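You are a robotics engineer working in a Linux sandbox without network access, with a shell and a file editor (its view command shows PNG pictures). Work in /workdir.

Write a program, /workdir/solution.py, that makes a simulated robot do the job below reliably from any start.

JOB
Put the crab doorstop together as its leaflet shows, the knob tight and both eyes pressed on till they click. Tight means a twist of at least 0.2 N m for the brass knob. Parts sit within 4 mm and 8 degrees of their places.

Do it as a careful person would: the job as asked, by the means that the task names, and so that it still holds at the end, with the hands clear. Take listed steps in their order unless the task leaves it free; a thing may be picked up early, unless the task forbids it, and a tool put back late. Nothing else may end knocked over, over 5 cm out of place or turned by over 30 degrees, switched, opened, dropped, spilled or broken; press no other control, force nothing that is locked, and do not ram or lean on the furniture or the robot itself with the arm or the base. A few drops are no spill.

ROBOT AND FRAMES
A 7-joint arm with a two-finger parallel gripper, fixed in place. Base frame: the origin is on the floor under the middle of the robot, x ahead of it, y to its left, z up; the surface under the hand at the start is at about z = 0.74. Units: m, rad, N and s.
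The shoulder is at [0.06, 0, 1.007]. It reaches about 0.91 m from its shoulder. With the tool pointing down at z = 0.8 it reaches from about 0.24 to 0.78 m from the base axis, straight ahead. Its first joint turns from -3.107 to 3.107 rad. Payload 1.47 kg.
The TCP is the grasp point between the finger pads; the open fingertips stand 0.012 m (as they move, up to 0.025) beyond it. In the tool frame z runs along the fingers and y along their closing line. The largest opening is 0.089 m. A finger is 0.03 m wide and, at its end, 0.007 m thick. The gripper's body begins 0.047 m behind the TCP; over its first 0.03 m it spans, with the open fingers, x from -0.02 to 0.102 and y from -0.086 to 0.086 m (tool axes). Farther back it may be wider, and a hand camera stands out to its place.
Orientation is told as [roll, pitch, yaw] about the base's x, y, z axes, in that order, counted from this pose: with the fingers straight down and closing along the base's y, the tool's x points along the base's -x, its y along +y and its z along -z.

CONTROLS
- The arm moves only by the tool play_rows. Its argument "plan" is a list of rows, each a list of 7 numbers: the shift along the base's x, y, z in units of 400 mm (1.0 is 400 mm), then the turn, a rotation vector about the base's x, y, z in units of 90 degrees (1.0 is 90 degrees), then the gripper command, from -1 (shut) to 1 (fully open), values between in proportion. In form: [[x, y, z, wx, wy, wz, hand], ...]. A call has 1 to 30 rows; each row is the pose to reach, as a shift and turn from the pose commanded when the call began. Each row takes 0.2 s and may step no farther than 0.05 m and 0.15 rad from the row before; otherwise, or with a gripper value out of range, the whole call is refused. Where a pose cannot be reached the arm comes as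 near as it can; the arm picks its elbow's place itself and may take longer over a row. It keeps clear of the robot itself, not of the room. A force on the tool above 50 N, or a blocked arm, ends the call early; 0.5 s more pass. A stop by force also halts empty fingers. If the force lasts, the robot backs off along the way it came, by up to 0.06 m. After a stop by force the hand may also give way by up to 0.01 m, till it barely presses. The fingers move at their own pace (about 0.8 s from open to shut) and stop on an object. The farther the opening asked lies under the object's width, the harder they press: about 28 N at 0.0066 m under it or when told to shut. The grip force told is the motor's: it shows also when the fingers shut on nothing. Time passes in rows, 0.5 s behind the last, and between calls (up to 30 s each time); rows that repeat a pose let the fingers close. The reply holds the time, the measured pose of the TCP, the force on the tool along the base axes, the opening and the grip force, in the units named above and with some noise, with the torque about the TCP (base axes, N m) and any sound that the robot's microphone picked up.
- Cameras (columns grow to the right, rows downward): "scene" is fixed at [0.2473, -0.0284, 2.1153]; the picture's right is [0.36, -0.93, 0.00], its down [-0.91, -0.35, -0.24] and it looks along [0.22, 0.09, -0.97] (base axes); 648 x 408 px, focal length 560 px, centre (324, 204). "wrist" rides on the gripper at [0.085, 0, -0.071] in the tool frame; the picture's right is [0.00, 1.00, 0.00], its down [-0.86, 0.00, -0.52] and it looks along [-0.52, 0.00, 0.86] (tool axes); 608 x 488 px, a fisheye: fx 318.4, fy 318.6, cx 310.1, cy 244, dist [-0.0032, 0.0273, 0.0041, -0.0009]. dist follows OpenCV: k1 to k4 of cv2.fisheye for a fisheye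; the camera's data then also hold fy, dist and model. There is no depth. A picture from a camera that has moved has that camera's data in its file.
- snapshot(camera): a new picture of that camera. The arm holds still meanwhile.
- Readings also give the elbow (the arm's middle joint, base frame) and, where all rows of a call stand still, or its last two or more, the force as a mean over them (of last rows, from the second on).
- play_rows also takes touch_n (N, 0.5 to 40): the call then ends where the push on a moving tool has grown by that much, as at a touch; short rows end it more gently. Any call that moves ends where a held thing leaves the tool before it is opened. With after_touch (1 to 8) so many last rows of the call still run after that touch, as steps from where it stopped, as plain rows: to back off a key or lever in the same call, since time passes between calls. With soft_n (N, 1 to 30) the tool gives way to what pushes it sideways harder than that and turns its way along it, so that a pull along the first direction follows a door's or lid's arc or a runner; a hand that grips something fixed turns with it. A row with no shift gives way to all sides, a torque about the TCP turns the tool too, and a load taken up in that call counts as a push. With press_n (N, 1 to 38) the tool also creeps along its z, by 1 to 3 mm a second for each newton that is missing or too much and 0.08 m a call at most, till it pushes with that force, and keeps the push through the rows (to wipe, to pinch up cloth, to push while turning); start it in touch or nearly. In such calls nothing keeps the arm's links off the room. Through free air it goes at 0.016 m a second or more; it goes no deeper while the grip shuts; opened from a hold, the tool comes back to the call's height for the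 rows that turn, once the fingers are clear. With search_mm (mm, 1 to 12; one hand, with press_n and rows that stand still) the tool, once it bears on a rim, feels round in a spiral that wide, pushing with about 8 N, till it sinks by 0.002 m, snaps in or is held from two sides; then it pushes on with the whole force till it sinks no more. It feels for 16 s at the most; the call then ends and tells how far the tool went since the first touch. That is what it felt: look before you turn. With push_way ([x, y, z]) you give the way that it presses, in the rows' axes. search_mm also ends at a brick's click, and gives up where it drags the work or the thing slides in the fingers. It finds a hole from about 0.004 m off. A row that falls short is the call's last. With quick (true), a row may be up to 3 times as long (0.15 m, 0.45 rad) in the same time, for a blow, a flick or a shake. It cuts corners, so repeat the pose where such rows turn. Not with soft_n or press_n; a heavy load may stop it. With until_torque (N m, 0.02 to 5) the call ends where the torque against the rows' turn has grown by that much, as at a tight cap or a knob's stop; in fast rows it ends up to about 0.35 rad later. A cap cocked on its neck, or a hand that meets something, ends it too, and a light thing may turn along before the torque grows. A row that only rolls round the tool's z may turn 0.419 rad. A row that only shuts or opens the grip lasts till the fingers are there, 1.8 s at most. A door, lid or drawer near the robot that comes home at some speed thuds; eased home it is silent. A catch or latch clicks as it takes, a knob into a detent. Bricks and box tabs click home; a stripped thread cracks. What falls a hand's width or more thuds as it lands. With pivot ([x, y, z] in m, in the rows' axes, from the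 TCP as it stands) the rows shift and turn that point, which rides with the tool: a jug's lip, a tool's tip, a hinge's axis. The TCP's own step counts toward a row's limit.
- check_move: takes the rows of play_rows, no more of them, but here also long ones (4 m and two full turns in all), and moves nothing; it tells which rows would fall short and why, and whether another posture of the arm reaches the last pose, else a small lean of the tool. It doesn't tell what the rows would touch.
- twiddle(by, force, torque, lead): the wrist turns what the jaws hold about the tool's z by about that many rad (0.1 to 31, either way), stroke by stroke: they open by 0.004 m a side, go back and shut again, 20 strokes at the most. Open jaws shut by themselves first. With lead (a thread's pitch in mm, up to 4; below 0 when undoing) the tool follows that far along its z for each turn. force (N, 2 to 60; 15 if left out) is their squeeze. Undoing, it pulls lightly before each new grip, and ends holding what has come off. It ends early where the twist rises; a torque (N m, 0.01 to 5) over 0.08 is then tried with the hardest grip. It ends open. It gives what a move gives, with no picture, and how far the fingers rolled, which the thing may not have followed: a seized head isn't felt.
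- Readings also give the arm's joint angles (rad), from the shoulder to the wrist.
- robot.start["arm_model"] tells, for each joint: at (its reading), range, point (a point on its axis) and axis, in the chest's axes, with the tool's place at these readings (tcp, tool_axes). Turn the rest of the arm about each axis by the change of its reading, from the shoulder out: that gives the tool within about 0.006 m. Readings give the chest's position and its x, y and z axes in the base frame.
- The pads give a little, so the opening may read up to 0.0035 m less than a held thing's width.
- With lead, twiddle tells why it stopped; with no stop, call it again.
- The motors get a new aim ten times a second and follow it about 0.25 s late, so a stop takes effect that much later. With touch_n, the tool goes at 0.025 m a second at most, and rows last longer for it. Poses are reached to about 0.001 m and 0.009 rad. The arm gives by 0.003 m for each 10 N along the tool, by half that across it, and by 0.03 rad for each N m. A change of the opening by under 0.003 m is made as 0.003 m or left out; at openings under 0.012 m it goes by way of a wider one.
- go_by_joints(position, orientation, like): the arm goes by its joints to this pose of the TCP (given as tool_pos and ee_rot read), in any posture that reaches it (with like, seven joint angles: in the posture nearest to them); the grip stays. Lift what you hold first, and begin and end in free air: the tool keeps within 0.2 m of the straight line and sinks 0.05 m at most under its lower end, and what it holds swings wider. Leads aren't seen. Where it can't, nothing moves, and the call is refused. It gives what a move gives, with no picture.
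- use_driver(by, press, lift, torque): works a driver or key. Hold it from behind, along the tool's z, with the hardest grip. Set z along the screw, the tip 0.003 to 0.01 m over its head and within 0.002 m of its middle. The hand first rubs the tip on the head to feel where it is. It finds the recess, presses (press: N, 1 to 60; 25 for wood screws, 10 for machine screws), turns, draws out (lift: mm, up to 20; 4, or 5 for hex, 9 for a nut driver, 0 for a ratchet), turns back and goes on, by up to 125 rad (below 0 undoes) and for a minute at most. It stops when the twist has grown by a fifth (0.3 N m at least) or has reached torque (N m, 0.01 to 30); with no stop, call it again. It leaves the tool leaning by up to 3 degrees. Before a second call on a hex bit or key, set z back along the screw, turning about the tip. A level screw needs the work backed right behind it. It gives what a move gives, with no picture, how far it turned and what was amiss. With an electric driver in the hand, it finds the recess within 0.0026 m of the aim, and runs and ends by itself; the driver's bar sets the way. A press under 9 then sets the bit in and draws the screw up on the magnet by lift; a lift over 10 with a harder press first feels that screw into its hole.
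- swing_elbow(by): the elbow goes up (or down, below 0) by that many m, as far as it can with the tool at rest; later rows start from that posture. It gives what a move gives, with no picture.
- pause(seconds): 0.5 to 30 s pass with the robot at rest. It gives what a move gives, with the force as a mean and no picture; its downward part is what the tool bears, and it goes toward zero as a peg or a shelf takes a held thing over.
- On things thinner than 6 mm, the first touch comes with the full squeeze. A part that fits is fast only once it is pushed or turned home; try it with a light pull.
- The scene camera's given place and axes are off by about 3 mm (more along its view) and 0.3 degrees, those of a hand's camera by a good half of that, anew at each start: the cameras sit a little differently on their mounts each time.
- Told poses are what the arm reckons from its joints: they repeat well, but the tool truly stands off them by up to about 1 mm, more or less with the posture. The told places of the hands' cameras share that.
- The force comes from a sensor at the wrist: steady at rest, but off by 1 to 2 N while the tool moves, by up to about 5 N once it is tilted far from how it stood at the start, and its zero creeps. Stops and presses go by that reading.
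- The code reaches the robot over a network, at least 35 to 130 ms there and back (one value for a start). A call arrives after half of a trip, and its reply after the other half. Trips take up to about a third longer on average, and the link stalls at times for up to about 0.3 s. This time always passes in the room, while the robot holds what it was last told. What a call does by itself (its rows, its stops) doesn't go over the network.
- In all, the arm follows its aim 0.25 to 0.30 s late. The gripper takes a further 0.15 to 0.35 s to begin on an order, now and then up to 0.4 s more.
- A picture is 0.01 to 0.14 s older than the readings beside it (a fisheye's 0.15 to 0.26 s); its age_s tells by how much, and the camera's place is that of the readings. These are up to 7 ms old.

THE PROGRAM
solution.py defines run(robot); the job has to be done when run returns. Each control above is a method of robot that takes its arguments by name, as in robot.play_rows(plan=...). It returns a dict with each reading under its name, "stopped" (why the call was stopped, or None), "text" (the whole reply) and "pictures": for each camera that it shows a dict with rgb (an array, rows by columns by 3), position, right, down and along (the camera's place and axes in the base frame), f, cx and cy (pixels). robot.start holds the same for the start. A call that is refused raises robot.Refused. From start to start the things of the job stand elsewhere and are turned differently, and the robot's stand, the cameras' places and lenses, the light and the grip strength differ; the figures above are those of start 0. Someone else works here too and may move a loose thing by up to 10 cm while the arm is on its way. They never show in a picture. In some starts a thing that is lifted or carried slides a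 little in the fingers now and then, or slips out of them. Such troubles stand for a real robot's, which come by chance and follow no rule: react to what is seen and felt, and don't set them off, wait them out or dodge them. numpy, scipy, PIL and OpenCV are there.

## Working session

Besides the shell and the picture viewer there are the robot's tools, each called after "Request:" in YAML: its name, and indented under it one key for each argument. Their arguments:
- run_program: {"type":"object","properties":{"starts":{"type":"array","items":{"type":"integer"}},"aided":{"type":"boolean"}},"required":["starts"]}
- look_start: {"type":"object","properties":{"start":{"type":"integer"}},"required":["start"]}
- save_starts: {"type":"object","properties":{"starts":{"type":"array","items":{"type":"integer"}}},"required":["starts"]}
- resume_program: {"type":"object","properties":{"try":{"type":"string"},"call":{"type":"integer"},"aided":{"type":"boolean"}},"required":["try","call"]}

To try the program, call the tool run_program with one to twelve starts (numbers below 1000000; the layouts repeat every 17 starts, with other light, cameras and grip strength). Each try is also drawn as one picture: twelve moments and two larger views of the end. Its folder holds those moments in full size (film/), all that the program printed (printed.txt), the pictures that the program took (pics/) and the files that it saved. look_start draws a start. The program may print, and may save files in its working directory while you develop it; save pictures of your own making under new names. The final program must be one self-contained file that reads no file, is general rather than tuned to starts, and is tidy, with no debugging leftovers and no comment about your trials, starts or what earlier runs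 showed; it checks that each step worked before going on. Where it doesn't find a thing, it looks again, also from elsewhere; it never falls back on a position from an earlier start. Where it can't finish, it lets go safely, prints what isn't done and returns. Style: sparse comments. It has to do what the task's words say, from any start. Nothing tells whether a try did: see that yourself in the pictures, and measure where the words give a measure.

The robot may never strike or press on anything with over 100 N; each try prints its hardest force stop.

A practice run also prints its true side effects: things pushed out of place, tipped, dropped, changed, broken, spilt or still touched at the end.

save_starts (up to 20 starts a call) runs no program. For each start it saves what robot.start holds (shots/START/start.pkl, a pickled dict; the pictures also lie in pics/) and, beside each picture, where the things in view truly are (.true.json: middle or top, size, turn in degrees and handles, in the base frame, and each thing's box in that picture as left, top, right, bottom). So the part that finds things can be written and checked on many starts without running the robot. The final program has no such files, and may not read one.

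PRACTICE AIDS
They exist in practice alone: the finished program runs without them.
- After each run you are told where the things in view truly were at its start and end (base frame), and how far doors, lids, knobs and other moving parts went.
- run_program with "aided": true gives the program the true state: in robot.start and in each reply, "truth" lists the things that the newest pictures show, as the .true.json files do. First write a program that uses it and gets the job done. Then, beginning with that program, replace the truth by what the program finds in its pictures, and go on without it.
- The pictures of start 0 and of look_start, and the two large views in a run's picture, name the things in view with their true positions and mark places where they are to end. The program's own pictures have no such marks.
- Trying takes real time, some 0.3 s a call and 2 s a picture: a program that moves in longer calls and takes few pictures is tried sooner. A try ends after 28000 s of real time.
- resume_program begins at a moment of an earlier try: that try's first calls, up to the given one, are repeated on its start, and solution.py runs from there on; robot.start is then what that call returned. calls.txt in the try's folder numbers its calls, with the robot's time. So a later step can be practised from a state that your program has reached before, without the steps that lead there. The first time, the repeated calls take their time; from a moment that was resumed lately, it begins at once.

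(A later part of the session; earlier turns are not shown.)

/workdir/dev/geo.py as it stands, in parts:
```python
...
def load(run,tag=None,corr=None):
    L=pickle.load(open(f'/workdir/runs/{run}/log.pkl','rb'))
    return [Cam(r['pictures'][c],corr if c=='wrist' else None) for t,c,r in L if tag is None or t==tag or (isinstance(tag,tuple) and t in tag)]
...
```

View /workdir/v/m315a.png

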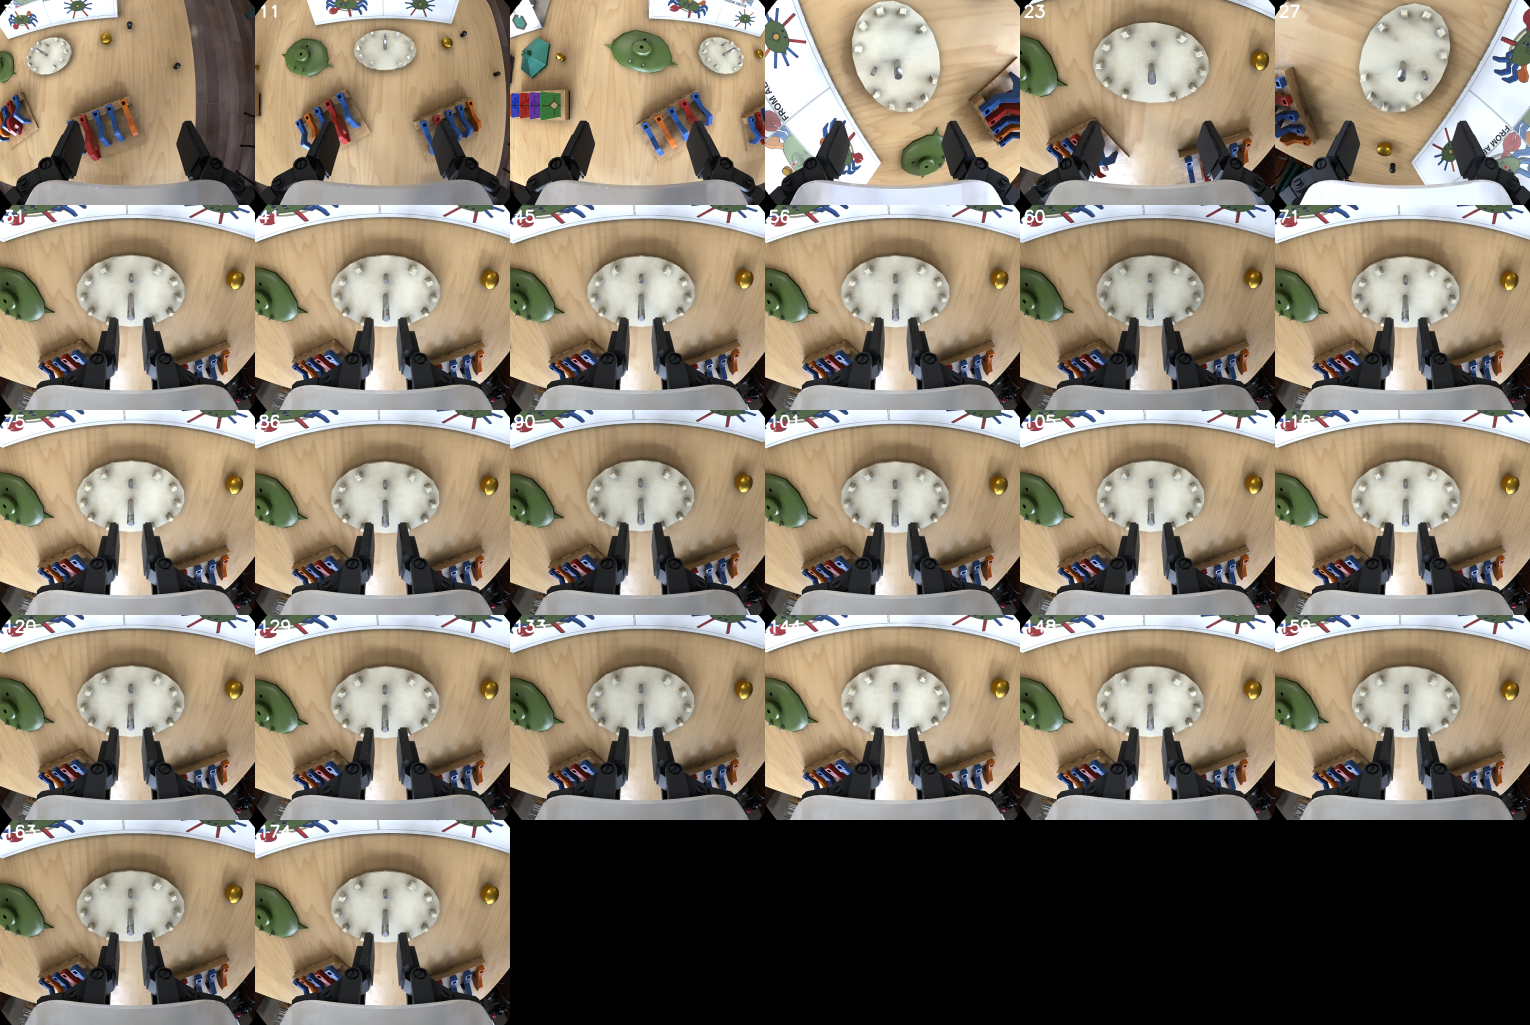

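```bash
cd /workdir && sed -n 1490,1680p solution.py
```

```text
    # ------------------------------------------------------------ making room

    def footprint(self, frame):
        """Per open limb seat, with the belly at this pose: the limb there and the hand that brings it."""
        return [(kind, [Thing(kind, frame @ seat), *hand(frame @ seat @ grips(kind)[0].pose, 23)])
                for kind, seat in self.open_steps() if kind in LIMBS]

    def room(self, frame, thing):
        """The gap between a thing and what is still to be built on the belly at this pose."""
        stage = ORDER.index(thing.kind) if racked(thing) else len(ORDER)
        built = [t for kind, group in self.footprint(frame) if ORDER.index(kind) <= stage for t in group]
        return clearance(built + [self.belly.at(frame)], [thing], 10)

    def within_reach(self, frame):
        """Whether the arm reaches every open limb seat with the belly at this pose."""
        return all(any(in_reach(pose(4) @ frame @ seat @ grip.pose)
                       and clearance(hand(frame @ seat @ grip.pose, grip.opening), [self.belly.at(frame)]) > 0.5
                       for grip in grips(kind)) for kind, seat in self.open_steps() if kind in LIMBS)

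    def best_belly_place(self):
        movable = [part for part in self.loose() if not racked(part)]
        fixed = self.things(self.belly, *self.fitted(), *movable)
        margin = 0.5 if self.fitted() else 3
        if all(self.room(self.belly.pose, t) > margin for t in fixed) and self.within_reach(self.belly.pose):
            return self.belly.pose
        best = math.inf, None
        for shift in sorted(itertools.product(range(-60, 61, 5), repeat=2), key=norm):
            frame = pose(*shift) @ self.belly.pose
            cost = any(shift) * 0.7 + norm(shift) / 40
            if cost < best[0]:
                cost += sum(2 * max(0, 5 - self.room(frame, t)) for t in fixed)
            if cost < best[0]:
                cost += sum(self.room(frame, t) < 5 for t in movable) + 50 * (not self.within_reach(frame))
                cost += 5 * max(0, 3 - clearance([t.at(pose(*shift) @ t.pose) for t in self.fitted()], fixed, 3))
                best = min(best, (cost, frame), key=lambda option: option[0])
        return best[1]

    def free_places(self, part, rest, obstacles):
        """Poses on bare table, the nearest, roomiest and easiest to reach first."""
        gaps = self.ground.gaps(self.things(part) + obstacles)
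        spots = Ground.SPOTS[::4, ::4].reshape(-1, 3)
        spots = spots[(spots[:, 0] > 380) & (abs(spots[:, 1]) < 400)]
        effort = norm((spots - part.middle)[:, :2], axis=1) + 2 * np.maximum(norm(spots - SHOULDER, axis=1) - 780, 0)
        options = []
        for turn in range(-180, 180, 30):
            laid = part.at(pose(rz=heading(part.pose) + turn) @ rest)
            shifts = spots - laid.middle * (1, 1, 0)
            gap = self.ground.lookup(gaps, shifts[:, None] + laid.cloud).min(1)
            costs = effort + abs(turn) / 3 - 4 * np.minimum(gap, 35)
            options += [(cost, shift, laid.pose) for cost, shift in zip(costs[gap > 12], shifts[gap > 12])]
        return (pose(*shift) @ frame for _, shift, frame in sorted(options, key=lambda option: option[0]))

    def ways_to_lay(self, part):
        """Upright, else on its side, else anyhow; each with the grips of which one must then fit."""
        kind, upright = part.kind, RESTS[part.kind][0]
        yield upright, self.seat_grips(part) or grips(kind)
        if tilt(part.pose) > 30 and kind != 'shell':
            spun = [RESTS[kind][1] @ pose(rz=spin) for spin in range(0, 360, 30)]
            for rest in spun if kind in ROUND else ON_ITS_SIDE:
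                yield rest, first(2, turning_grips(kind, rest, upright))
            if kind == 'knob':
                yield RESTS[kind][2], first(2, turning_grips(kind, RESTS[kind][2], RESTS[kind][1]))
        # A limb that is left leaning falls on its side.
        for lean in (40, -40, 0) if kind in LIMBS and abs(part.pose[2, 1]) < 0.5 else (0,):
            laid = part.at(pose(rx=lean) @ pose(rz=90 - heading(part.pose @ pose(rz=90))) @ part.pose)
            yield inv(levelled(laid.pose)) @ raised(laid.pose, -laid.bottom), None

    def plan_shift(self, part, belly, keep_clear=(), rolls=(0,)):
        """A grip and a new place for a part."""
        def suits(frame, grip, onward):
            roughly = nudged(frame, part.shape.middle, np.outer((0, 1, -1), (7, 5, 0, 0, 0, 3)))
            return (self.fits(part, frame, grip) and self.room(belly, part.at(frame)) >= 10
                    and (onward is None or any(all(self.fits(part, at, then) for at in roughly) for then in onward)))

        obstacles = [*keep_clear, self.belly.at(belly)] + [Thing(kind, belly @ seat) for kind, seat in LIMB_SEATS]
        for rest, onward in self.ways_to_lay(part):
            ways = turning_grips(part.kind, part.pose, rest, rolls)
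            ways = [self.hold] if part is self.held else (grip for grip in ways if self.fits(part, part.pose, grip))
            for grip in first(3, (grip for grip in ways if grip.handy(rest))):
                places = (frame for frame in self.free_places(part, rest, obstacles)
                          if max(apart(frame, part.pose)) > 15 and in_reach(pose(4) @ frame @ grip.pose)
                          and (onward is None or any(in_reach(frame @ then.pose) for then in onward)))
                for frame in itertools.islice(places, 200):
                    if suits(frame, grip, onward):
                        return part, grip, frame
        return None

    def plan_clearing(self, part, belly):
        """A plan to shift another part that keeps the hand from this one."""
        ways = [grip for rest in RESTS[part.kind] for grip in first(80, turning_grips(part.kind, part.pose, rest))]
        blocked = [(list(self.in_the_way(part, part.pose, grip)), grip)
                   for grip in ways if in_reach(part.pose @ grip.pose)]
        movable, tried = self.parts if self.anchor() is self.belly else self.loose(), []
        for others, grip in sorted(blocked, key=lambda option: sum(1 + (t.seat is not None) for t in option[0])):
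            if set(others) <= set(movable):
                for other in set(others) - set(tried):
                    tried.append(other)
                    plan = self.plan_shift(other, belly, hand(part.pose @ grip.pose, grip.opening))
                    if plan:
                        return plan
        return None

    def plan_escape(self, part):
        """Slides that free a part between the limbs: the crab backs off, or shoves it outwards and returns."""
        def gap(shift, things, enough):
            return clearance([t.at(pose(*shift) @ t.pose) for t in crab], things, enough)

        crab = [self.belly, *self.fitted()]
        others = self.things(part, *crab)
        if gap((0, 0), [part], 25) == 25 or part.bottom > 5:
            return []
        spare = gap((0, 0), others, 2)
        shifts = [shift for shift in np.mgrid[-90:91:10, -90:91:10].reshape(2, -1).T
                  if all(gap(shift * share, others, 2) >= spare for share in (1, 0.7, 0.35))]
        back = max((shift for shift in shifts if shift[0] <= 0), key=lambda s: gap(s, [part], 30) - norm(s) / 10)
        if gap(back, [part], 30) > 25:
            return [back]
        outwards = (part.middle - self.belly.middle)[:2]
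        shove = max(shifts, key=lambda shift: shift @ outwards / norm(outwards) - norm(shift) / 2)
        return [shift for shift in (shove, back - shove) if shift.any()]

    def shift(self, part, grip, frame):
        tangled = part is not self.held and clearance([part], [self.belly, *self.fitted()]) < 5
        if part is not self.held:
            self.pick(part, grip)
        with self.trying(frame @ grip.pose):
            self.set_down(frame)
        self.mishaps = []
        if tangled or tilt(frame) > 30 or self.missing(*ORDER):
            self.survey()

    def relocate(self, part, belly):
        plan = self.plan_shift(part, belly)
        if not plan and part is not self.held:
            plan = self.plan_clearing(part, belly) or self.plan_shift(part, belly, rolls=(15, -15))
        if plan:
            return self.shift(*plan)
        slides = [] if part is self.held else self.plan_escape(part)
        if not slides:
            self.mishaps = []
            raise Trouble(f'there is no way to move the {NAMES[part.kind]}')
        for shift in slides:
            self.slide_crab(shift)
        self.survey()

    def slide_crab(self, shift):
        """Slides the crab over the table by its stud, boss or knob, whichever is on top."""
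        handle = next((part for part in self.fitted() if part.kind == 'knob'), self.anchor())
        ways = [grip for grip in grips(handle.kind) if not (handle.kind == 'knob' and grip.awkward)
                and all(self.fits(handle, at, grip) for at in (handle.pose, pose(*shift) @ handle.pose))]
        if not ways:
            self.mishaps = []
            raise Trouble('the hand cannot get at the crab')
        with self.trying(handle.pose @ ways[0].pose):
            self.grasp(handle, ways[0])
        # The knob is pulled up a little, or the heavy crab would slew round it.
        start, pull = self.arm.aim, 3 * (handle.kind == 'knob')
        end = pose(*np.multiply(shift, 1 + 3.5 / norm(shift))) @ start
        self.arm.follow(between(raised(start, pull), raised(end, pull), 4) + [end])
        self.arm.relax()
        if handle.kind == 'knob':
            self.arm.twist(KNOB_TURN, KNOB_TORQUE)
        self.release(ways[0])
        self.put_crab(pose(*shift))
        self.track_crab(self.look())

    def make_room(self):
        """Does one thing that clears the way for the limbs; tells whether any was needed."""
        if self.anchor() is not self.belly:
            return False
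        frame = self.best_belly_place()
        for part in self.loose():
            if not racked(part) and self.room(frame, part) < 5:
                self.relocate(part, frame)
                return True
        if apart(frame, self.belly.pose)[0] > 1:
            self.slide_crab((frame - self.belly.pose)[:2, 3])
            return True
        return False

    # ------------------------------------------------------------ assembling

    def goal(self, kind, seat, grip):
        """Where a part has to go; a round one turned so that the camera is behind it."""
        frame = self.belly.pose @ seat
        if kind == 'eye' and self.anchor() is not self.belly:
            frame = self.anchor().pose @ inv(SHELL_SEAT) @ seat
        if kind in ROUND:
            frame = frame @ pose(rz=-90 - heading(grip.pose @ FINGERS_DOWN))
        return frame
```

```bash
cd /workdir && sed -n 1680,1866p solution.py; sed -n 1360,1492p solution.py
```

```text
        return frame

    def seat_grips(self, part, seats=None):
        """The grips with which the part can be put on one of its open seats."""
        seats = seats or [seat for kind, seat in self.open_steps() if kind == part.kind]
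        return [grip for grip in grips(part.kind) if not (part.kind == 'knob' and grip.awkward)
                and any(self.fits(part, self.goal(part.kind, seat, grip), grip) for seat in seats)]

    def take(self, kind):
        """Picks up a part and tells its seat, or first lays one out so that it can be picked up."""
        parts = [part for part in self.loose() if part.kind == kind]
        if not parts:
            raise Trouble(f'no {NAMES[kind]} is to be seen')
        plans = []
        for part in parts:
            ways = [grip for grip in grips(kind) if tilt(part.pose) < 30 and self.fits(part, part.pose, grip)]
            options = [(seat, grip) for k, seat in self.open_steps() if k == kind and ways
                       for grip in first(1, (grip for grip in self.seat_grips(part, [seat]) if grip in ways))]
            plans += [((racked(part), len(options), grip.awkward, norm(part.middle - (self.belly.pose @ seat)[:3, 3])),
                       part, seat, grip) for seat, grip in options]
            if not options and not racked(part) and (plan := self.plan_shift(part, self.belly.pose)):
                return self.shift(*plan)
        if not plans:
            return self.relocate(parts[0], self.belly.pose)
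        _, part, seat, grip = min(plans, key=lambda plan: plan[0])
        self.pick(part, grip)
        return seat

    def lower(self, seat, aside):
        """Lowers the held part onto its seat; tells whether it went down far enough."""
        def height():
            self.check_hold()
            return (self.arm.tool @ self.in_hand)[2, 3] - goal[2, 3]

        kind = self.held.kind
        hover = raised(self.goal(kind, seat, self.hold), ENTRY[kind] + 16) @ inv(self.in_hand)
        # The carapace would hide the belly, so it is held aside for the look.
        view = self.look(pose(-100, 0, 10) @ hover if kind == 'shell' else hover)
        self.track_held(view)
        self.track_crab(view)
        goal = self.goal(kind, seat, self.hold)
        if kind in ROUND:
            goal = goal @ pose(rz=heading(inv(goal) @ self.held.pose))
        tool = goal @ inv(self.in_hand) @ pose(*aside)
        if kind == 'shell':
            self.arm.move(raised(tool, ENTRY[kind] + 26))
        self.arm.steer(raised(tool, ENTRY[kind] + 3))
        self.arm.sounds = ''
        self.arm.feel(raised(tool, -1.5), 5)
        for force in (5, 8, 12):
            if kind not in ROUND and 1.5 < height() < ENTRY[kind] - 0.5:
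                self.arm.press(force)
        if kind not in LIMBS and height() > LANDING[kind]:
            self.arm.grope()
        return height() < LANDING[kind] and apart(raised(tool, height()), self.arm.tool)[0] < 5.5

    def tighten(self):
        """Screws the knob down; tells whether it got tight on the carapace, and else undoes it."""
        rolled, tight = self.arm.twist(KNOB_TURN, KNOB_TORQUE)
        if tight and rolled > 20:
            return True
        self.arm.unscrew(rolled + 3)
        return False

    def press_home(self, eye):
        """Presses the eye ever harder with the shut fingertips; tells whether it clicked."""
        def clicked():
            return 'snap' in self.arm.sounds.rpartition('pop')[2]

        top = moved(eye.pose, (0, 0, EYE_HEIGHT + fingertip(0)))
        tool = pose(*top, rz=heading(self.belly.pose) - 90) @ FINGERS_DOWN
        self.arm.grip(0)
        self.arm.steer(raised(tool, 8))
        if self.arm.feel(raised(tool, -9), 5):
            for force in (14, 22, 30, 38):
                if not clicked():
                    self.arm.press(force)
            if not clicked():
                self.arm.feel(raised(self.arm.aim, -2), 5, 0.3)
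        self.arm.move(raised(self.arm.aim, 25), 15)
        self.arm.grip(FULL_OPENING)
        return clicked()

    def holds_fast(self, part):
        """Tries a part with a light pull; if it gives, it is in the hand again."""
        try:
            self.pick(part, self.hold)
        except Caught:
            return True
        return False

    def confirm(self, part, seat):
        found = recognise(self.look(), part, self.things(part), ON_SEAT)
        if not (found and self.sits(found, seat)):
            self.lose(part)
            raise Trouble(f'the {NAMES[part.kind]} is not seated')
        part.pose, part.seat = found.pose, seat

    def mount(self, kind, seat):
        part = self.held
        for aside in ((0, 0), (0.9, 0), (-0.9, 0), (0, 0)):
            if self.lower(seat, aside) and (kind != 'knob' or self.tighten()):
                break
            self.lift(16)
        else:
            raise Trouble(f'the {NAMES[kind]} does not go on')
        self.let_go()
        if kind in ROUND:
            part.pose = self.goal(kind, seat, self.hold)
        if kind == 'eye' and not (self.press_home(part) or self.holds_fast(part)):
            raise Trouble('the eye does not click')
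        self.fastened.append(seat)
        self.confirm(part, seat)

    def advance(self):
        """Fits the next part, after whatever has to be moved for it."""
        for _ in range(12):
            kind = self.open_steps()[0][0]
            seat = None if self.make_room() else self.take(kind)
            if seat is not None:
                return self.mount(kind, seat)
        raise Trouble(f'no way was found to get at the {NAMES[kind]}')

    def withdraw(self):
        """Gets the hand up and away; a part that has got away is struck off."""
        self.arm.rest(0.5)
        if self.held and self.arm.gap < 3:
            self.held.pose = self.arm.tool @ self.in_hand
            self.lose(self.held)
            self.held = None
            self.arm.grip(self.hold.opening)
        elif not self.held and self.arm.opening == 0:
            self.arm.grip(self.arm.gap + 10)
        if self.arm.aim[2, 3] < 150:
            self.arm.lift(150 - self.arm.aim[2, 3], 8)
        if not self.held:
            self.arm.grip(FULL_OPENING)

    def recover(self):
        self.withdraw()
        if not self.belly:
            return self.begin()
        self.survey()
        if self.held:
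            self.relocate(self.held, self.belly.pose)

    def assemble(self):
        self.arm.swing(HOME)
        troubles, fresh = [], False
        while len(troubles) < 14:
            try:
                if not fresh:
                    self.recover()
                if not self.open_steps():
                    return
                self.advance()
                troubles, self.mishaps = [], []
                # All is looked over before the carapace hides the hubs, and at the end.
                fresh = len(self.fitted()) not in (len(LIMB_SEATS), len(STEPS))
            except self.setbacks as trouble:
                troubles.append(trouble)
                fresh = False
        raise troubles[-1]

    def leave(self):
        """Lays down what is held and clears the work."""
        self.withdraw()
        if self.held:
            with contextlib.suppress(*self.setbacks):
                self.relocate(self.held, self.belly.pose)
        if self.held:
            self.arm.feel(raised(self.arm.aim, -self.arm.aim[2, 3]), 3, 5)
            self.let_go()
        self.travel(HOME)


def run(robot):
    job = Job(robot)
    try:
        job.assemble()
        print('The crab doorstop is together.')
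    except job.setbacks as trouble:
        left = ', '.join(NAMES[kind] for kind, _ in job.open_steps())
        print(f'Stopped: {trouble}. Not done: {left or "the final check"}.')
        with contextlib.suppress(*job.setbacks):
            job.leave()
                thing = seek(self.look_round(place, 135), kind, place, self.things())
                if thing:
                    self.parts.append(thing)
                else:
                    searched.append((kind, place))

    def anchor(self):
        """The part by which the crab is best seen."""
        return next((part for part in self.fitted() if part.kind == 'shell'), self.belly)

    def put_crab(self, change):
        for part in [self.belly, *self.fitted()]:
            part.pose = change @ part.pose

    def track_crab(self, view):
        anchor = self.anchor()
        level = anchor.at(raised(levelled(anchor.pose), 0 if anchor is self.belly else SHELL_SEAT[2, 3]))
        found = recognise(view, level, self.things(anchor) + view.load, CRAB)
        if not found:
            raise Trouble('the crab is not where it was')
        self.put_crab(found.pose @ inv(anchor.pose))

    def check_hold(self):
        if self.arm.gap < 3:
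            raise Trouble(f'the {NAMES[self.held.kind]} has slipped from the fingers')

    def track_held(self, view):
        """Measures how the part sits in the fingers."""
        self.check_hold()
        kind = self.held.kind
        spreads = IN_PINCH if self.hold not in grips(kind) else BY_THE_BALL if kind == 'eye' else IN_HAND
        found = recognise(view, view.load[0], [], spreads, view.tool @ pose(z=10))
        if not found:
            raise Trouble(f'the {NAMES[kind]} cannot be made out in the fingers')
        self.held.pose, self.in_hand, view.load = found.pose, inv(view.tool) @ found.pose, [found]


class Job(Bench):
    def __init__(self, robot):
        super().__init__(robot)
        self.mishaps = []
        # A picture that cannot be evaluated is a setback like any other.
        self.setbacks = (Trouble, robot.Refused, ValueError, cv2.error)

    # ------------------------------------------------------------ handling

    def in_the_way(self, part, frame, grip):
        """What keeps the hand from getting at the part, at this pose, with this grip."""
        tool = frame @ grip.pose
        fingers, bodies = zip(hand(tool, grip.width), *(hand(backed(tool, back), grip.opening) for back in (0, 25, 55)))
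        others = self.things(part) + [OFF_BENCH] * (not racked(part.at(frame)))
        others.sort(key=lambda other: norm(other.middle - tool[:3, 3]))
        return (other for other in others if clearance(fingers, [other], 0.5) < 0.5
                or clearance(bodies, [other], 5) < 5 or other.distance(wrist(tool)) < 70)

    def fits(self, part, frame, grip):
        tool = frame @ grip.pose
        return (grip.handy(frame) and in_reach(tool) and not any(same_pinch(tool, other) for other in self.mishaps)
                and not any(self.in_the_way(part, frame, grip)))

    @contextlib.contextmanager
    def trying(self, tool):
        """Remembers a pose of the hand that led to trouble, so that others are tried first."""
        try:
            yield
        except Trouble:
            self.mishaps.append(tool)
            raise

    def grasp(self, part, grip):
        name = NAMES[part.kind]
        self.arm.opening = grip.opening
        clear = 55 if part.kind in LIMBS else 42
        view = self.look(backed(part.pose @ grip.pose, clear))
        found = recognise(view, part, self.things(part), ON_TABLE[:1 if part.kind in ROUND else 2])
        if not found:
            self.lose(part)
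            raise Trouble(f'the {name} is not where it was')
        part.pose = found.pose
        tool = part.pose @ grip.pose
        self.arm.steer(backed(tool, clear - 6))
        met = self.arm.feel(tool, 6, 5) and apart(self.arm.tool, tool)[0] > 3
        if not met:
            self.arm.grip(0)
        if met or abs(self.arm.gap - grip.width - 0.5) > 3.5 + grip.width / 20:
            self.release(grip)
            self.lose(part)
            raise Trouble(f'the fingers did not get the {name}')

    def pick(self, part, grip):
        with self.trying(part.pose @ grip.pose):
            self.grasp(part, grip)
            self.held, self.hold, part.seat = part, grip, None
            self.in_hand = inv(self.arm.tool) @ part.pose
            self.in_hand[1, 3] = inv(grip.pose)[1, 3]
            if part.kind == 'knob' and norm(part.middle - moved(self.belly.pose, (0, 0, STUD_TOP))) < 9:
                self.arm.unscrew(45)
            self.lift(12)

    def lift(self, height):
        """Lifts the held part, or lets it go if it is caught."""
        start = self.arm.aim
        if not self.arm.lift(height, 5 if self.held.kind in ROUND else 10):
            self.check_hold()
            self.arm.feel(start, 8)
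            name = NAMES[self.held.kind]
            self.let_go()
            raise Caught(f'the {name} is caught')

    def release(self, grip):
        self.arm.grip(grip.opening)
        self.arm.move(drawn_in(backed(self.arm.aim, 40)), 15)

    def let_go(self):
        self.held.pose = self.arm.tool @ self.in_hand
        self.held = None
        self.release(self.hold)

    def set_down(self, frame):
        """Lays the held part on the table."""
        view = self.look(raised(frame @ inv(self.in_hand), 35))
        self.check_hold()
        with contextlib.suppress(Trouble):
            self.track_held(view)
            self.arm.steer(raised(frame @ inv(self.in_hand), 12))
        self.arm.feel(raised(frame @ inv(self.in_hand), -2), 3, 2)
        self.check_hold()
        part = self.held
        self.let_go()
        part.pose = frame

    # ------------------------------------------------------------ making room
```

```bash
cd /workdir && python - <<'E'
import glob,json
run='047_start315'
calls=[int(l.split()[0]) for l in open(f'runs/{run}/calls.txt') if 'snapshot' in l and l.split()[0].isdigit()]
pics=sorted(glob.glob(f'runs/{run}/pics/*_wrist.png'),key=lambda p:int(p.split('/')[-1].split('_')[0]))[1:]
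for c,p in zip(calls,pics):
    if 28<=c<=260:
        try:
            j=json.load(open(p[:-4]+'.json'))
            print(c,[round(v*1000,1) for v in j['position']])
        except Exception as e: print(c,p,e)
E
ls runs/047_start315/pics | head; ls dev; cat dev/build.py
```

```text
31 [805.1, 40.5, 922.2]
41 [805.0, 38.4, 920.1]
45 [805.7, 37.0, 923.2]
56 [804.4, 37.1, 921.5]
60 [804.7, 36.7, 923.7]
71 [807.2, 36.8, 921.1]
75 [805.1, 37.4, 922.9]
86 [804.9, 37.4, 921.2]
90 [805.1, 37.6, 923.5]
101 [805.1, 37.9, 921.6]
105 [805.0, 37.9, 923.0]
116 [804.4, 36.4, 920.7]
120 [805.0, 36.7, 923.4]
129 [805.4, 35.9, 921.3]
133 [805.0, 38.0, 923.6]
144 [804.1, 36.4, 920.8]
148 [805.1, 37.9, 924.4]
159 [805.1, 36.9, 921.6]
163 [805.5, 36.8, 923.0]
174 [805.1, 36.1, 920.9]
178 [805.0, 37.3, 923.2]
189 [806.4, 37.7, 920.7]
193 [805.7, 36.4, 923.7]
204 [805.2, 37.3, 921.2]
211 [585.7, -200.5, 1074.8]
215 [586.0, 38.2, 1075.4]
219 [586.3, 280.4, 1075.4]
226 [804.5, 37.0, 922.9]
237 [799.5, 35.8, 920.2]
241 [641.6, 170.5, 912.5]
251 [713.7, 47.1, 879.6]
259 [712.5, 47.1, 889.6]
000_scene.json
000_scene.png
000_wrist.json
000_wrist.png
008_wrist.json
008_wrist.png
013_wrist.json
013_wrist.png
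017_wrist.json
017_wrist.png
base0.py
belly.pkl
belly4.pkl
build.py
cal.pkl
car.pkl
cc7.pkl
col.py
dev.py
dry.py
e1.py
e10.py
e2.py
e211.pkl
e3.py
e4.py
e5.py
e6.py
e7.py
e8.py
e9.py
ed.py
eyes.pkl
eyes2.pkl
f_b2.py
f_belly.py
f_car.py
f_car0.py
f_fing.py
f_hub.py
f_leaf.py
f_limb.py
fit0.py
g.py
geo.py
giveup.py
inj.py
inj2.py
inj3.py
lay.py
lib.py
mont.py
prep.py
res.py
s.sh
snaps.py
solution_038.py
solution_047.py
state.py
t1.py
t10.py
t11.py
t12.py
t13.py
t14.py
t15.py
t16.py
t17.py
t18.py
t19.py
t2.py
t20.py
t21.py
t3.py
t30.py
t31.py
t32.py
t33.py
t34.py
t35.py
t36.py
t37.py
t38.py
t39.py
t4.py
t40.py
t41.py
t42.py
t43.py
t44.py
t45.py
t46.py
t47.py
t48.py
t49.py
t5.py
t50.py
t51.py
t52.py
t53.py
t54.py
t55.py
t56.py
t57.py
t58.py
t59.py
t6.py
t60.py
t61.py
t62.py
t63.py
t64.py
t65.py
t66.py
t67.py
t68.pkl
t68.py
t69.py
t7.py
t8.py
t9.py
truthjob.py
x.py
import sys
s=''.join(open('/workdir/src/'+f).read() for f in ('a_geo.py','b_see.py','c_arm.py','d_grip.py','e_job.py'))
for extra in sys.argv[1:]: s+='\n\n'+open(f'/workdir/dev/{extra}.py').read()
open('/workdir/solution.py','w').write(s); compile(s,'solution.py','exec'); print(len(s.split('\n')),'lines')
```

```bash
cd /workdir && sed -n 1,32p solution.py; sed -n 186,330p solution.py; sed -n 845,1146p solution.py
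```

```text
"""Puts the crab doorstop together, guided by the wrist camera and the force sensor.

Lengths are in mm and angles in degrees. Poses are 4 x 4 matrices in the base frame, with
heights counted from the table top.
"""
import contextlib
import functools
import itertools
import math
import re

import cv2
import numpy as np
from numpy.linalg import inv, norm
from scipy.optimize import least_squares
from scipy.spatial import ConvexHull
from scipy.spatial.transform import Rotation

TABLE = 740.0
DEG = math.pi / 180


class Trouble(Exception):
    """A step did not work."""


class Caught(Trouble):
    """A part did not give to a light pull."""


# ---------------------------------------------------------------- geometry

        if norm(a.middle - b.middle) < a.shape.radius + b.shape.radius + least:
            least = min(least, b.distance(a.cloud).min(), a.distance(b.cloud).min())
    return least


# ---------------------------------------------------------------- the parts and the hand

PLATE = 16.0
PEG_TOP = 28.9
STUD_TOP = 70.0
EYE_HEIGHT = 25.3
THREAD_PITCH = 1.25
RAIL = 22.0
PIN_PITCH = 35.0
PEGS = [('leg', 59, -23, -25), ('leg', 67, 1, 2), ('leg', 57, 25, 28),
        ('paddle', 33, 40, 60), ('pincer', 34, -40, -62)]
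LIMB_SEATS = [(kind, pose(side * x, y, PLATE, rz=way if side > 0 else 180 - way))
              for kind, x, y, way in PEGS for side in (1, -1)]
SHELL_SEAT = pose(z=30)
KNOB_SEAT = pose(z=55)
EYE_SEATS = [pose(side * 17, -42, 42.8) for side in (1, -1)]
ROUND = ('knob', 'eye')

# Thickness, then the side view in convex pieces, from the middle of the hub's underside.
LIMBS = {
    'leg': (12, [[(8, 0), (31.5, 0), (30, 14), (8, 14)],
                 [(31.5, 0), (52.5, 21.3), (51.9, 38.7), (30, 14)],
                 [(52.5, 21.3), (68.3, 7.9), (80.8, 13.8), (58.4, 37.1), (51.9, 38.7)],
                 [(68.3, 7.9), (78.5, -16), (84, -16), (80.8, 13.8)]]),
    'paddle': (12, [[(8, 0), (31, 0), (30.8, 13.8), (8, 13.8)],
                    [(31, 0), (38.3, 3.6), (38.7, 17.4), (30.8, 13.8)],
                    [(38.3, 3.6), (50, -16), (67.5, -16), (81.1, 2.3), (77.3, 21.1), (71.4, 26.6),
                     (52.4, 28.7), (38.7, 17.4)]]),
    'pincer': (14, [[(8, 0), (27.1, 0), (34.3, 13.8), (8, 13.8)],
                    [(27.1, 0), (40.1, -16), (59.4, -16), (83.8, -5.4), (83.3, 8.4), (70.4, 18.5),
                     (34.3, 13.8)],
                    [(83.8, -5.4), (103.9, 13.4), (83.3, 8.4)],
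                    [(34.3, 13.8), (70.4, 18.5), (81, 31.7), (83.7, 45.6), (53.8, 41.2)],
                    [(81, 31.7), (101.6, 29.3), (83.7, 45.6)]]),
}
SHELL_OUTLINE = [(0, -57), (33, -54.4), (60.6, -42.5), (82.3, -15.5), (81.9, 8.2), (63.9, 36),
                 (35.9, 55), (0, 57.9)]

# How a part can rest on the table, the upright pose first.
ON_ITS_SIDE = [pose(z=8.2, ry=1.4) @ pose(rx=side * 90) for side in (1, -1)]
RESTS = {'leg': [pose(z=1.5, ry=-10.5), *ON_ITS_SIDE], 'paddle': [pose(z=2.1, ry=-15.4), *ON_ITS_SIDE],
         'pincer': [pose(z=16), *ON_ITS_SIDE], 'shell': [pose()],
         'knob': [pose(), pose(z=15.5, rx=90), pose(z=23, rx=180)], 'eye': [pose(), pose(z=5.9, rx=84)]}


def unlike(kind, a, b):
    """Whether two poses of a part differ much, its symmetry aside."""
    return a[:3, 2] @ b[:3, 2] < 0.9 or (kind not in ROUND and a[:3, 0] @ b[:3, 0] < 0.9)


def rested(part):
    """The part in the resting pose that it is close to, if any, and never under the table."""
    frame = raised(part.pose, max(0, -part.bottom))
    if part.kind in ROUND:
        frame = frame @ pose(rz=math.atan2(-frame[2, 0], frame[2, 1]) / DEG)
    for rest in RESTS[part.kind]:
        level = pose(rz=heading(frame)) @ rest
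        shift = moved(frame, part.shape.middle) - moved(level, part.shape.middle)
        if abs(shift[2]) < 2.5 and apart(level, frame)[1] < (10 if part.kind in ROUND else 4):
            return part.at(pose(*shift[:2]) @ level)
    return part.at(frame)


@functools.cache
def shape_of(kind):
    if kind in LIMBS:
        thickness, pieces = LIMBS[kind]
        hub = box((-8, 8), (-8, 8), (0, 14))
        return Shape([hub] + [slab(piece, thickness / 2) for piece in pieces],
                     [(square(4.35, 14), 1), (square(4.35, 0), -1)])
    if kind == 'belly':
        peg = np.vstack([square(4.05, 0), square(4.05, 10.3), square(2.85, PEG_TOP - PLATE)])
        return Shape([np.vstack([ring(80, 56, 0, 20), ring(80, 56, PLATE, 20)]),
                      turned([(4, PLATE), (4, 68), (3, STUD_TOP)]),
                      turned([(3, PLATE), (3, 43)], at=(0, 30))]
                     + [moved(seat, peg) for _, seat in LIMB_SEATS], crease=40, floor=PLATE - 1)
    if kind == 'shell':
        edge = [(s * x, y, z) for x, y in SHELL_OUTLINE for s in (1, -1) for z in (0, 4)]
        pieces = [np.vstack([edge, ring(40, 32, 11)]),
                  np.vstack([ring(26, 19.1, 10, 24), ring(26, 19.1, 21.9, 24), ring(22, 16, 25, 24)])]
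        for s in (1, -1):
            pieces += [np.array([(s * x, y, z) for x, y in ((103, -8.5), (78, -3), (78, -18.5))
                                 for z in (0, 4)]),
                       turned([(6.3, 5), (6.3, 11.5)], 12, (s * 17, -42)),
                       turned([(2.2, 11.5), (2.2, 20.5)], 12, (s * 17, -42))]
        return Shape(pieces, [(ring(4.45, 4.45, 25, 12), 1), (ring(3.55, 3.55, 11.1, 8, (0, 30)), 1)], 35)
    if kind == 'knob':
        head = turned([(15.6, 4), (15.6, 17), (11, 21.2), (5.5, 22.5), (1, 23)], 24)
        rims = [(ring(4, 4, 0, 8), -1), (ring(15.6, 15.6, 17, 24), 1)]
        return Shape([turned([(10, 0), (10, 4)], 12), head], rims, 120)
    if kind == 'eye':
        ball = [(7.85 * math.cos(a * DEG), 17.3 + 7.85 * math.sin(a * DEG)) for a in np.linspace(-50, 84, 10)]
        return Shape([turned([(6.3, 0), (6.3, 12)], 20), turned(ball, 20)], crease=120)
    if kind == 'board':
        return Shape([box((-15, 111), (-88, 88), (0, 6)), box((-11, 10), (-88, 88), (0, RAIL))]
                     + [turned([(2.5, RAIL), (2.5, 30)], 8, (0, PIN_PITCH * k)) for k in range(-2, 3)])
    return Shape([np.vstack([box((0, 190), (-212, 212), (0,)), box((154,), (-212, 212), (267,))])])


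FINGERS_DOWN = pose(ry=180)
CAMERA_MOUNT = np.array([[0, -0.8554, -0.518, 85.4], [1, 0, 0, 0], [0, -0.518, 0.8554, -70.5], [0, 0, 0, 1]])
FULL_OPENING = 89.0


def fingertip(gap):
    """How far the fingertips stand beyond the TCP."""
    return 23.5 - 11.5 * ((gap - 8) / 81) ** 2


@functools.cache
def hand_shapes(gap):
    """The fingers and the gripper's body at this opening."""
    inner, tip = gap / 2, fingertip(gap)
    finger = np.vstack([box((-15, 15), (inner, inner + thick), (tip - back,))
                        for back, thick in ((0, 7), (18, 13), (45, 17))])
    knuckle = np.vstack([box((-17, 17), (inner + 3, inner + 20), (tip - 40,)),
                         box((-20, 20), (inner + 3, inner + 44), (-47,))])
    fingers = Shape([piece * (1, side, 1) for piece in (finger, knuckle) for side in (1, -1)])
    wide = max(inner + 44, 62)
    body = Shape([box((-20, 20), (-wide, wide), (-77, -47)), box((20, 102), (-28, 28), (-120, -47)),
                  box((-45, 45), (-62, 62), (-150, -77)), box((-55, 55), (-55, 55), (-300, -150))])
    return fingers, body


def hand(tool, gap):
    return [Thing('hand', tool, shape) for shape in hand_shapes(round(gap))]


# ---------------------------------------------------------------- seeing

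# log(red / green) and log(blue / green), less those of the table's wood
COLOURS = {'wood': (0.03, -0.05), 'belly': (-0.145, 0.17), 'paper': (-0.22, 0.36), 'shell': (-0.32, -0.15),
           'knob': (0.07, -0.75), 'leg': (-0.62, 0.75), 'paddle': (0.42, -0.55), 'pincer': (0.8, 0.17),
           'teal': (-0.8, 0.2)}
GLOSSY = {'paddle': (0.34, -0.1), 'pincer': (0.45, 0.2), 'shell': (-0.28, 0.02)}
LABEL = {name: k for k, name in enumerate([*COLOURS, 'eye', 'shade'])}
LOOKS_AS_BIG_AS = {'leg': 1500, 'paddle': 1800, 'pincer': 2500, 'shell': 14000, 'knob': 800, 'eye': 280}
GRIPPER_ROW = 432
# The shifts and turns that are open to a thing that lies on the table.
FLAT = np.array([1, 1, 0, 0, 0, 1])

# ---------------------------------------------------------------- moving

SHOULDER = np.array([60.0, 0.0, 267.0])
HOME = pose(450, 0, 260, rz=180) @ FINGERS_DOWN


def bearing(frame):
    return math.atan2(frame[1, 3], frame[0, 3] - SHOULDER[0]) / DEG


def unpack(tool):
    """Position, swing away from the vertical and yaw, unwrapped as the last joint needs it."""
    axis = np.cross((0, 0, -1), tool[:3, 2])
    swing = axis / (norm(axis) + 1e-12) * math.atan2(norm(axis), -tool[2, 2]) / DEG
    yaw = heading(pose(0, 0, 0, *-swing) @ tool @ FINGERS_DOWN)
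    return np.r_[tool[:3, 3], swing[:2], bearing(tool) + (yaw - bearing(tool)) % 360]


def pack(state):
    return pose(*state[:5]) @ pose(rz=state[5]) @ FINGERS_DOWN


def between(start, end, step=45.0):
    """Tool poses from start to end, a row apart."""
    a, b = unpack(start), unpack(end)
    count = math.ceil(max(norm((b - a)[:3]) / step, (norm((b - a)[3:5]) + abs(b - a)[5]) / 8, 1))
    return [pack(state) for state in np.linspace(a, b, count + 1)[1:]]


def batches(frames):
    """As many rows at a time as turn the tool by less than half a turn."""
    return [frames[k:k + 21] for k in range(0, len(frames), 21)]


def wrist(tool):
    """Where the wrist's axes cross."""
    shoulder = moved(inv(tool), SHOULDER)
    return moved(tool, (*shoulder[:2] * 76 / norm(shoulder[:2]), -247))


def stretch(tool):
    """How far the wrist is from the shoulder; the straight arm spans 649."""
    return norm(wrist(tool) - SHOULDER)


def in_reach(tool):
    _, y, z = wrist(tool)
    return (abs(y) < 460 and z > 90 and 230 < stretch(tool) < 640 and 230 < stretch(backed(tool, 55)) < 645
            and 12 < unpack(tool)[5] - bearing(tool) < 348)


def drawn_in(tool):
    """The pose, moved towards the robot as far as the arm's length calls for."""
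    while stretch(tool) > 645.5:
        tool = pose(*moved(pose(rz=bearing(tool)), (-1, 0, 0))) @ tool
    return tool


def aloft(tool):
    return drawn_in(raised(tool, max(0, 230 - tool[2, 3])))


class Arm:
    def __init__(self, robot):
        self.robot = robot
        self.opening = FULL_OPENING
        self.sounds = ''
        self.note(robot.start, True)

    def note(self, reading, rebase):
        """Takes in a reply. With rebase, later moves count from the measured pose."""
        self.reading = reading
        self.sounds += str(reading.get('heard', ''))
        self.gap = reading['finger_gap'] * 1000
        self.tool = np.eye(4)
        self.tool[:3, :3] = Rotation.from_euler('xyz', reading['ee_rot']).as_matrix() @ FINGERS_DOWN[:3, :3]
        self.tool[:3, 3] = np.array(reading['tool_pos']) * 1000 - (0, 0, TABLE)
        if rebase:
            self.aim = self.tool

    def swing(self, tool):
        """Goes to a pose in free air by the joints, into an easy posture if there is a way."""
        goal = {'position': ((tool[:3, 3] + (0, 0, TABLE)) / 1000).tolist(),
                'orientation': Rotation.from_matrix((tool @ FINGERS_DOWN)[:3, :3]).as_euler('xyz').tolist()}
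        for posture in ({'like': [bearing(tool) * DEG, -0.3, 0, 1.9, 0, 1.3, 0]}, {}):
            with contextlib.suppress(self.robot.Refused):
                return self.note(self.robot.go_by_joints(**goal, **posture), True)
        raise Trouble('the arm finds no way')

    def contorted(self):
        joints = np.array(self.reading['joint angles']) / DEG
        return abs(joints[0] - bearing(self.tool)) > 75 or joints[5] < -10

    def rest(self, seconds):
        self.note(self.robot.pause(seconds=seconds), True)

    def plan(self, frames):
        return np.array([[*(frame[:3, 3] - self.aim[:3, 3]) / 400,
                          *Rotation.from_matrix(frame[:3, :3] @ self.aim[:3, :3].T).as_rotvec() / (90 * DEG),
                          2 * self.opening / FULL_OPENING - 1] for frame in frames]).tolist()

    def play(self, frames, **options):
        """Goes through these tool poses; tells whether it was stopped on the way."""
        for rows in batches(frames):
            reading = self.robot.play_rows(plan=self.plan(rows), **options)
            self.aim = rows[-1]
            stopped = bool(reading['stopped']) or 'out of reach' in reading['text']
            self.note(reading, stopped)
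            if stopped:
                return True
        return False

    def follow(self, frames):
        if self.play(frames):
            raise Trouble(f"the arm stopped: {self.reading['stopped'] or 'out of reach'}")

    def glide(self, frames):
        """Follows these poses while the arm's posture allows it; tells whether it got through."""
        for rows in batches(frames):
            if 'fall short' in self.robot.check_move(plan=self.plan(rows))['text']:
                return False
            self.follow(rows)
        return True

    def move(self, tool, step=45.0):
        self.follow(between(self.aim, tool, step))

    def steer(self, tool):
        """Moves, then corrects what the arm falls short by."""
        for _ in range(3):
            self.aim = self.tool
            self.follow(between(self.aim, tool, 15) + [tool])
            distance, angle = apart(self.tool, tool)
            if distance < 0.35 and angle < 0.35:
                break
        self.aim = self.tool

    def relax(self):
        """Takes a sideways load off the arm."""
        self.move(pose(*(self.tool - self.aim)[:2, 3]) @ self.aim)

    def feel(self, tool, force, step=1.5):
        """Moves slowly; tells whether it met this force."""
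        return self.play(between(self.aim, tool, step) + [tool], touch_n=force)

    def lift(self, height, limit):
        """Goes up; tells whether the tool came free with less than this pull."""
        return not self.feel(drawn_in(raised(self.aim, height)), limit, 5)

    def grip(self, opening):
        self.opening = min(opening, FULL_OPENING)
        self.play([self.aim] * 2)

    def press(self, force):
        """Pushes straight down, yielding sideways so that nothing jams."""
        self.play([self.aim] * 12, press_n=force, soft_n=1, push_way=[0, 0, -1])
        self.aim = self.tool

    def grope(self):
        """Feels round for the pin under the held part."""
        self.play([self.aim] * 12, press_n=6, search_mm=5, push_way=[0, 0, -1])
        self.aim = self.tool

    def twist(self, angle, torque):
        """Screws what is between the fingers; tells by how much, and whether it reached the torque."""
        rolled = 0.0
        while abs(angle - rolled) > 1:
            rest = float(np.clip(angle - rolled, -31, 31))
            self.note(self.robot.twiddle(by=rest, lead=math.copysign(THREAD_PITCH, angle), torque=torque), True)
            self.opening = self.gap
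            text = self.reading['text']
            step = float(re.search(r'fingers rolled: (\S+)', text)[1])
            rolled += step
            if 'stopped:' in text or abs(step) < 0.5:
                return rolled, 'rose to the torque' in text
        return rolled, False

    def unscrew(self, angle):
        self.twist(-angle, 1)
        self.grip(0)


# ---------------------------------------------------------------- grips

# Where a limb can be pinched: across its faces (x, z), and across its edges (x, z, slope, width).
FACE_SITES = {'leg': [(24, 7), (41, 19), (55, 30), (68, 19), (79, -4)],
              'paddle': [(24, 7), (46, 12), (59, -7), (72, 10), (60, 20)],
              'pincer': [(24, 7), (48, -6), (52, 28), (74, 2), (70, 34)]}
HUB_SITES = [(x, 7, 90, 14) for x in (0, 9, 18.5)]
EDGE_SITES = {'leg': [(37.5, 14, -43, 11.5), (41.5, 18.5, -43, 11.7), (77.5, -2, 14, 10.5), (65, 20, 47, 14.5),
                      (59.5, 25.5, 47, 14.5), *HUB_SITES],
              'paddle': [(64, 13, -43, 40.5), (60, 6, 88, 44), *HUB_SITES],
              'pincer': [(78, 25.5, -31, 57.3), (66, 14, -41, 56.5), (58, 13, 95, 58), *HUB_SITES]}
# How far the fingertips go past a site, and how far it is off the pads' middle.
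BITES = [(12, 0), (8, 0), (4.5, 0)] + [(depth, side * (15 - depth)) for depth in (7, 4.5, 3, 1.5) for side in (1, -1)]


class Grip:
    """The tool's pose in a part's frame. The less awkward, the better it holds."""

    def __init__(self, frame, width, room, awkward):
        self.pose, self.width, self.opening, self.awkward = frame, width, width + room, awkward

    def handy(self, frame):
        """Whether the hand points down enough and is above the table, with the part at this pose."""
        tool = frame @ self.pose
        shapes = hand_shapes(round(self.width))[0], *hand_shapes(round(self.opening))
        return tool[2, 2] < -0.37 and all((shape.cloud @ tool[2, :3]).min() + tool[2, 3] > least
                                          for shape, least in zip(shapes, (0.7, 0, 7)))

    def clears(self, part):
        """Whether the fingers get round the part and meet it only with their pads."""
        tool = part.pose @ self.pose
        return all(clearance(hand(tool, gap), [part], 0) > -0.3 for gap in (self.width + 3, self.opening))


def top_grip(point, floor, width, room, yaw, lean):
    """The hand round a point of an upright part, the lowest fingertip corner at a given height."""
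    depth, sin, cos = point[2] - floor, abs(math.sin(lean * DEG)), math.cos(lean * DEG)
    inset = min(15, depth / (2 * sin + 1e-9))
    back = (depth - inset * sin) / cos
    return Grip(pose(*point, rz=yaw) @ FINGERS_DOWN @ pose(ry=lean)
                @ pose(np.sign(lean) * (15 - inset), 0, back - fingertip(width)), width, room, abs(lean))


@functools.cache
def grips(kind):
    """Ways to take an upright part, the best first."""
    if kind in LIMBS:
        return [top_grip((34, 0, 12), 1, LIMBS[kind][0], 9, 0, lean) for lean in (0, -4, -7, -10, 8, 16, 24)]
    if kind == 'belly':
        return [top_grip((0, 0, 60), 47, 8, 14, yaw, 0) for yaw in (270, 180, 0)]
    if kind == 'shell':
        return [top_grip((0, 0, 21), 12.5, width, 12, yaw, lean) for lean in (0, 7, 14, 21, 28, 35)
                for yaw, width in ((0, 38), (180, 38), (270, 52), (90, 52))]
    point, floor, width, room = ((0, 0, 14), 4.5, 31, 12) if kind == 'knob' else ((0, 0, 17), 3, 15.5, 9)
    return [top_grip(point, floor, width, room, 180 + yaw, lean) for lean in (0, 7, 14, 21, 28, 35, 42)
            for yaw in sorted(range(-150, 151, 30), key=abs)]


@functools.cache
def pinches(kind, roll):
    """Ways to take a part from any side. With roll, the fingers come askew and turn it as they shut."""
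    if kind in LIMBS:
        sites = [(pose(x, 0, z), LIMBS[kind][0]) for x, z in FACE_SITES[kind]]
        sites += [(pose(x, 0, z, ry=-slope) @ pose(rz=90), width) for x, z, slope, width in EDGE_SITES[kind]]
    elif kind in ROUND:
        height, width, length = (10.5, 31, 23) if kind == 'knob' else (17.2, 15.5, EYE_HEIGHT)
        sites = [(pose(z=height, rz=yaw), width) for yaw in range(0, 180, 15)] + [(pose(z=length / 2, rx=90), length)]
    else:
        return []
    middle = shape_of(kind).cloud.mean(0)
    turns = [pose(ry=angle) @ pose(rz=flip) for angle in range(0, 360, 6) for flip in (0, 180)]
    slack = abs(roll) / 7
    bites = [(site, width + slack, pose(rx=roll) @ pose(-aside, 0, depth - slack - fingertip(width)),
              0.4 * norm(site[:3, 3] - middle) + 0.5 * abs(aside) + 2 * (12 - depth))
             for site, width in sites for depth, aside in BITES]
    return [Grip(site @ turn @ bite, width, 8, awkward) for site, width, bite, awkward in bites for turn in turns]


def turning_grips(kind, start, end, rolls=(0,)):
    """The grips that can take a part from one pose to another, whatever its heading, the best first."""
    def cost(grip):
        return grip.awkward + max(180 - tilt(frame @ grip.pose) for frame in (start, end))

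    if max(tilt(start), tilt(end)) < 30:
        yield from (grip for grip in grips(kind) if grip.handy(start) and grip.handy(end))
    handy = [grip for roll in rolls for grip in pinches(kind, roll) if grip.handy(start) and grip.handy(end)]
    yield from (grip for grip in sorted(handy, key=cost) if grip.clears(Thing(kind, start)))


def same_pinch(a, b):
    """Whether the fingers close on the same spot and along the same line at two poses of the tool."""
    return abs(a[:3, 1] @ b[:3, 1]) > 0.94 and norm(moved(a, (0, 0, 12)) - moved(b, (0, 0, 12))) < 18


def first(count, items):
    return list(itertools.islice(items, count))


# ---------------------------------------------------------------- the job

STEPS = LIMB_SEATS + [('shell', SHELL_SEAT), ('knob', KNOB_SEAT)] + [('eye', seat) for seat in EYE_SEATS]
ORDER = ['leg', 'paddle', 'pincer', 'shell', 'knob', 'eye']
NAMES = {'leg': 'walking leg', 'paddle': 'swimming paddle', 'pincer': 'pincer', 'shell': 'carapace',
         'knob': 'brass knob', 'eye': 'eye', 'belly': 'belly'}
# How far above its seat a part first meets its peg, stud or pin, and how high it may come to rest on it.
ENTRY = {'leg': 13, 'paddle': 13, 'pincer': 13, 'shell': 40, 'knob': 15, 'eye': 8}
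LANDING = {'leg': 3, 'paddle': 3, 'pincer': 3, 'shell': 2.5, 'knob': 10, 'eye': 4.5}
# The knob's twist in N m, and the most that it is turned, in rad.
KNOB_TORQUE, KNOB_TURN = 0.3, 58

# How widely a pose is sought: x, y, z and the three turns.
ON_TABLE = [(2.5, 2.5, 0.3, 0.1, 0.1, 2), (5, 5, 4, 3, 6, 5)]
IN_HAND = [(1, 0.5, 0.5, 0.2, 0.2, 0.4), (3, 0.5, 5, 0.4, 8, 0.4), (8, 0.5, 8, 0.4, 20, 0.4)]
BY_THE_BALL = [(0.4, 0.5, 0.25, 2, 0.2, 0.1), (0.6, 0.5, 5, 6, 8, 0.1), (2, 0.5, 8, 10, 20, 0.1)]
IN_PINCH = [(2, 1.5, 1.5, 2, 2, 3), (5, 2, 5, 6, 15, 8)]
ON_SEAT = [(1, 1, 1, 1.5, 1.5, 2), (4, 4, 5, 5, 5, 5)]
CRAB = [(1.5, 1.5, 0.4, 0.01, 0.01, 1), (6, 6, 0.4, 0.01, 0.01, 5)]
```

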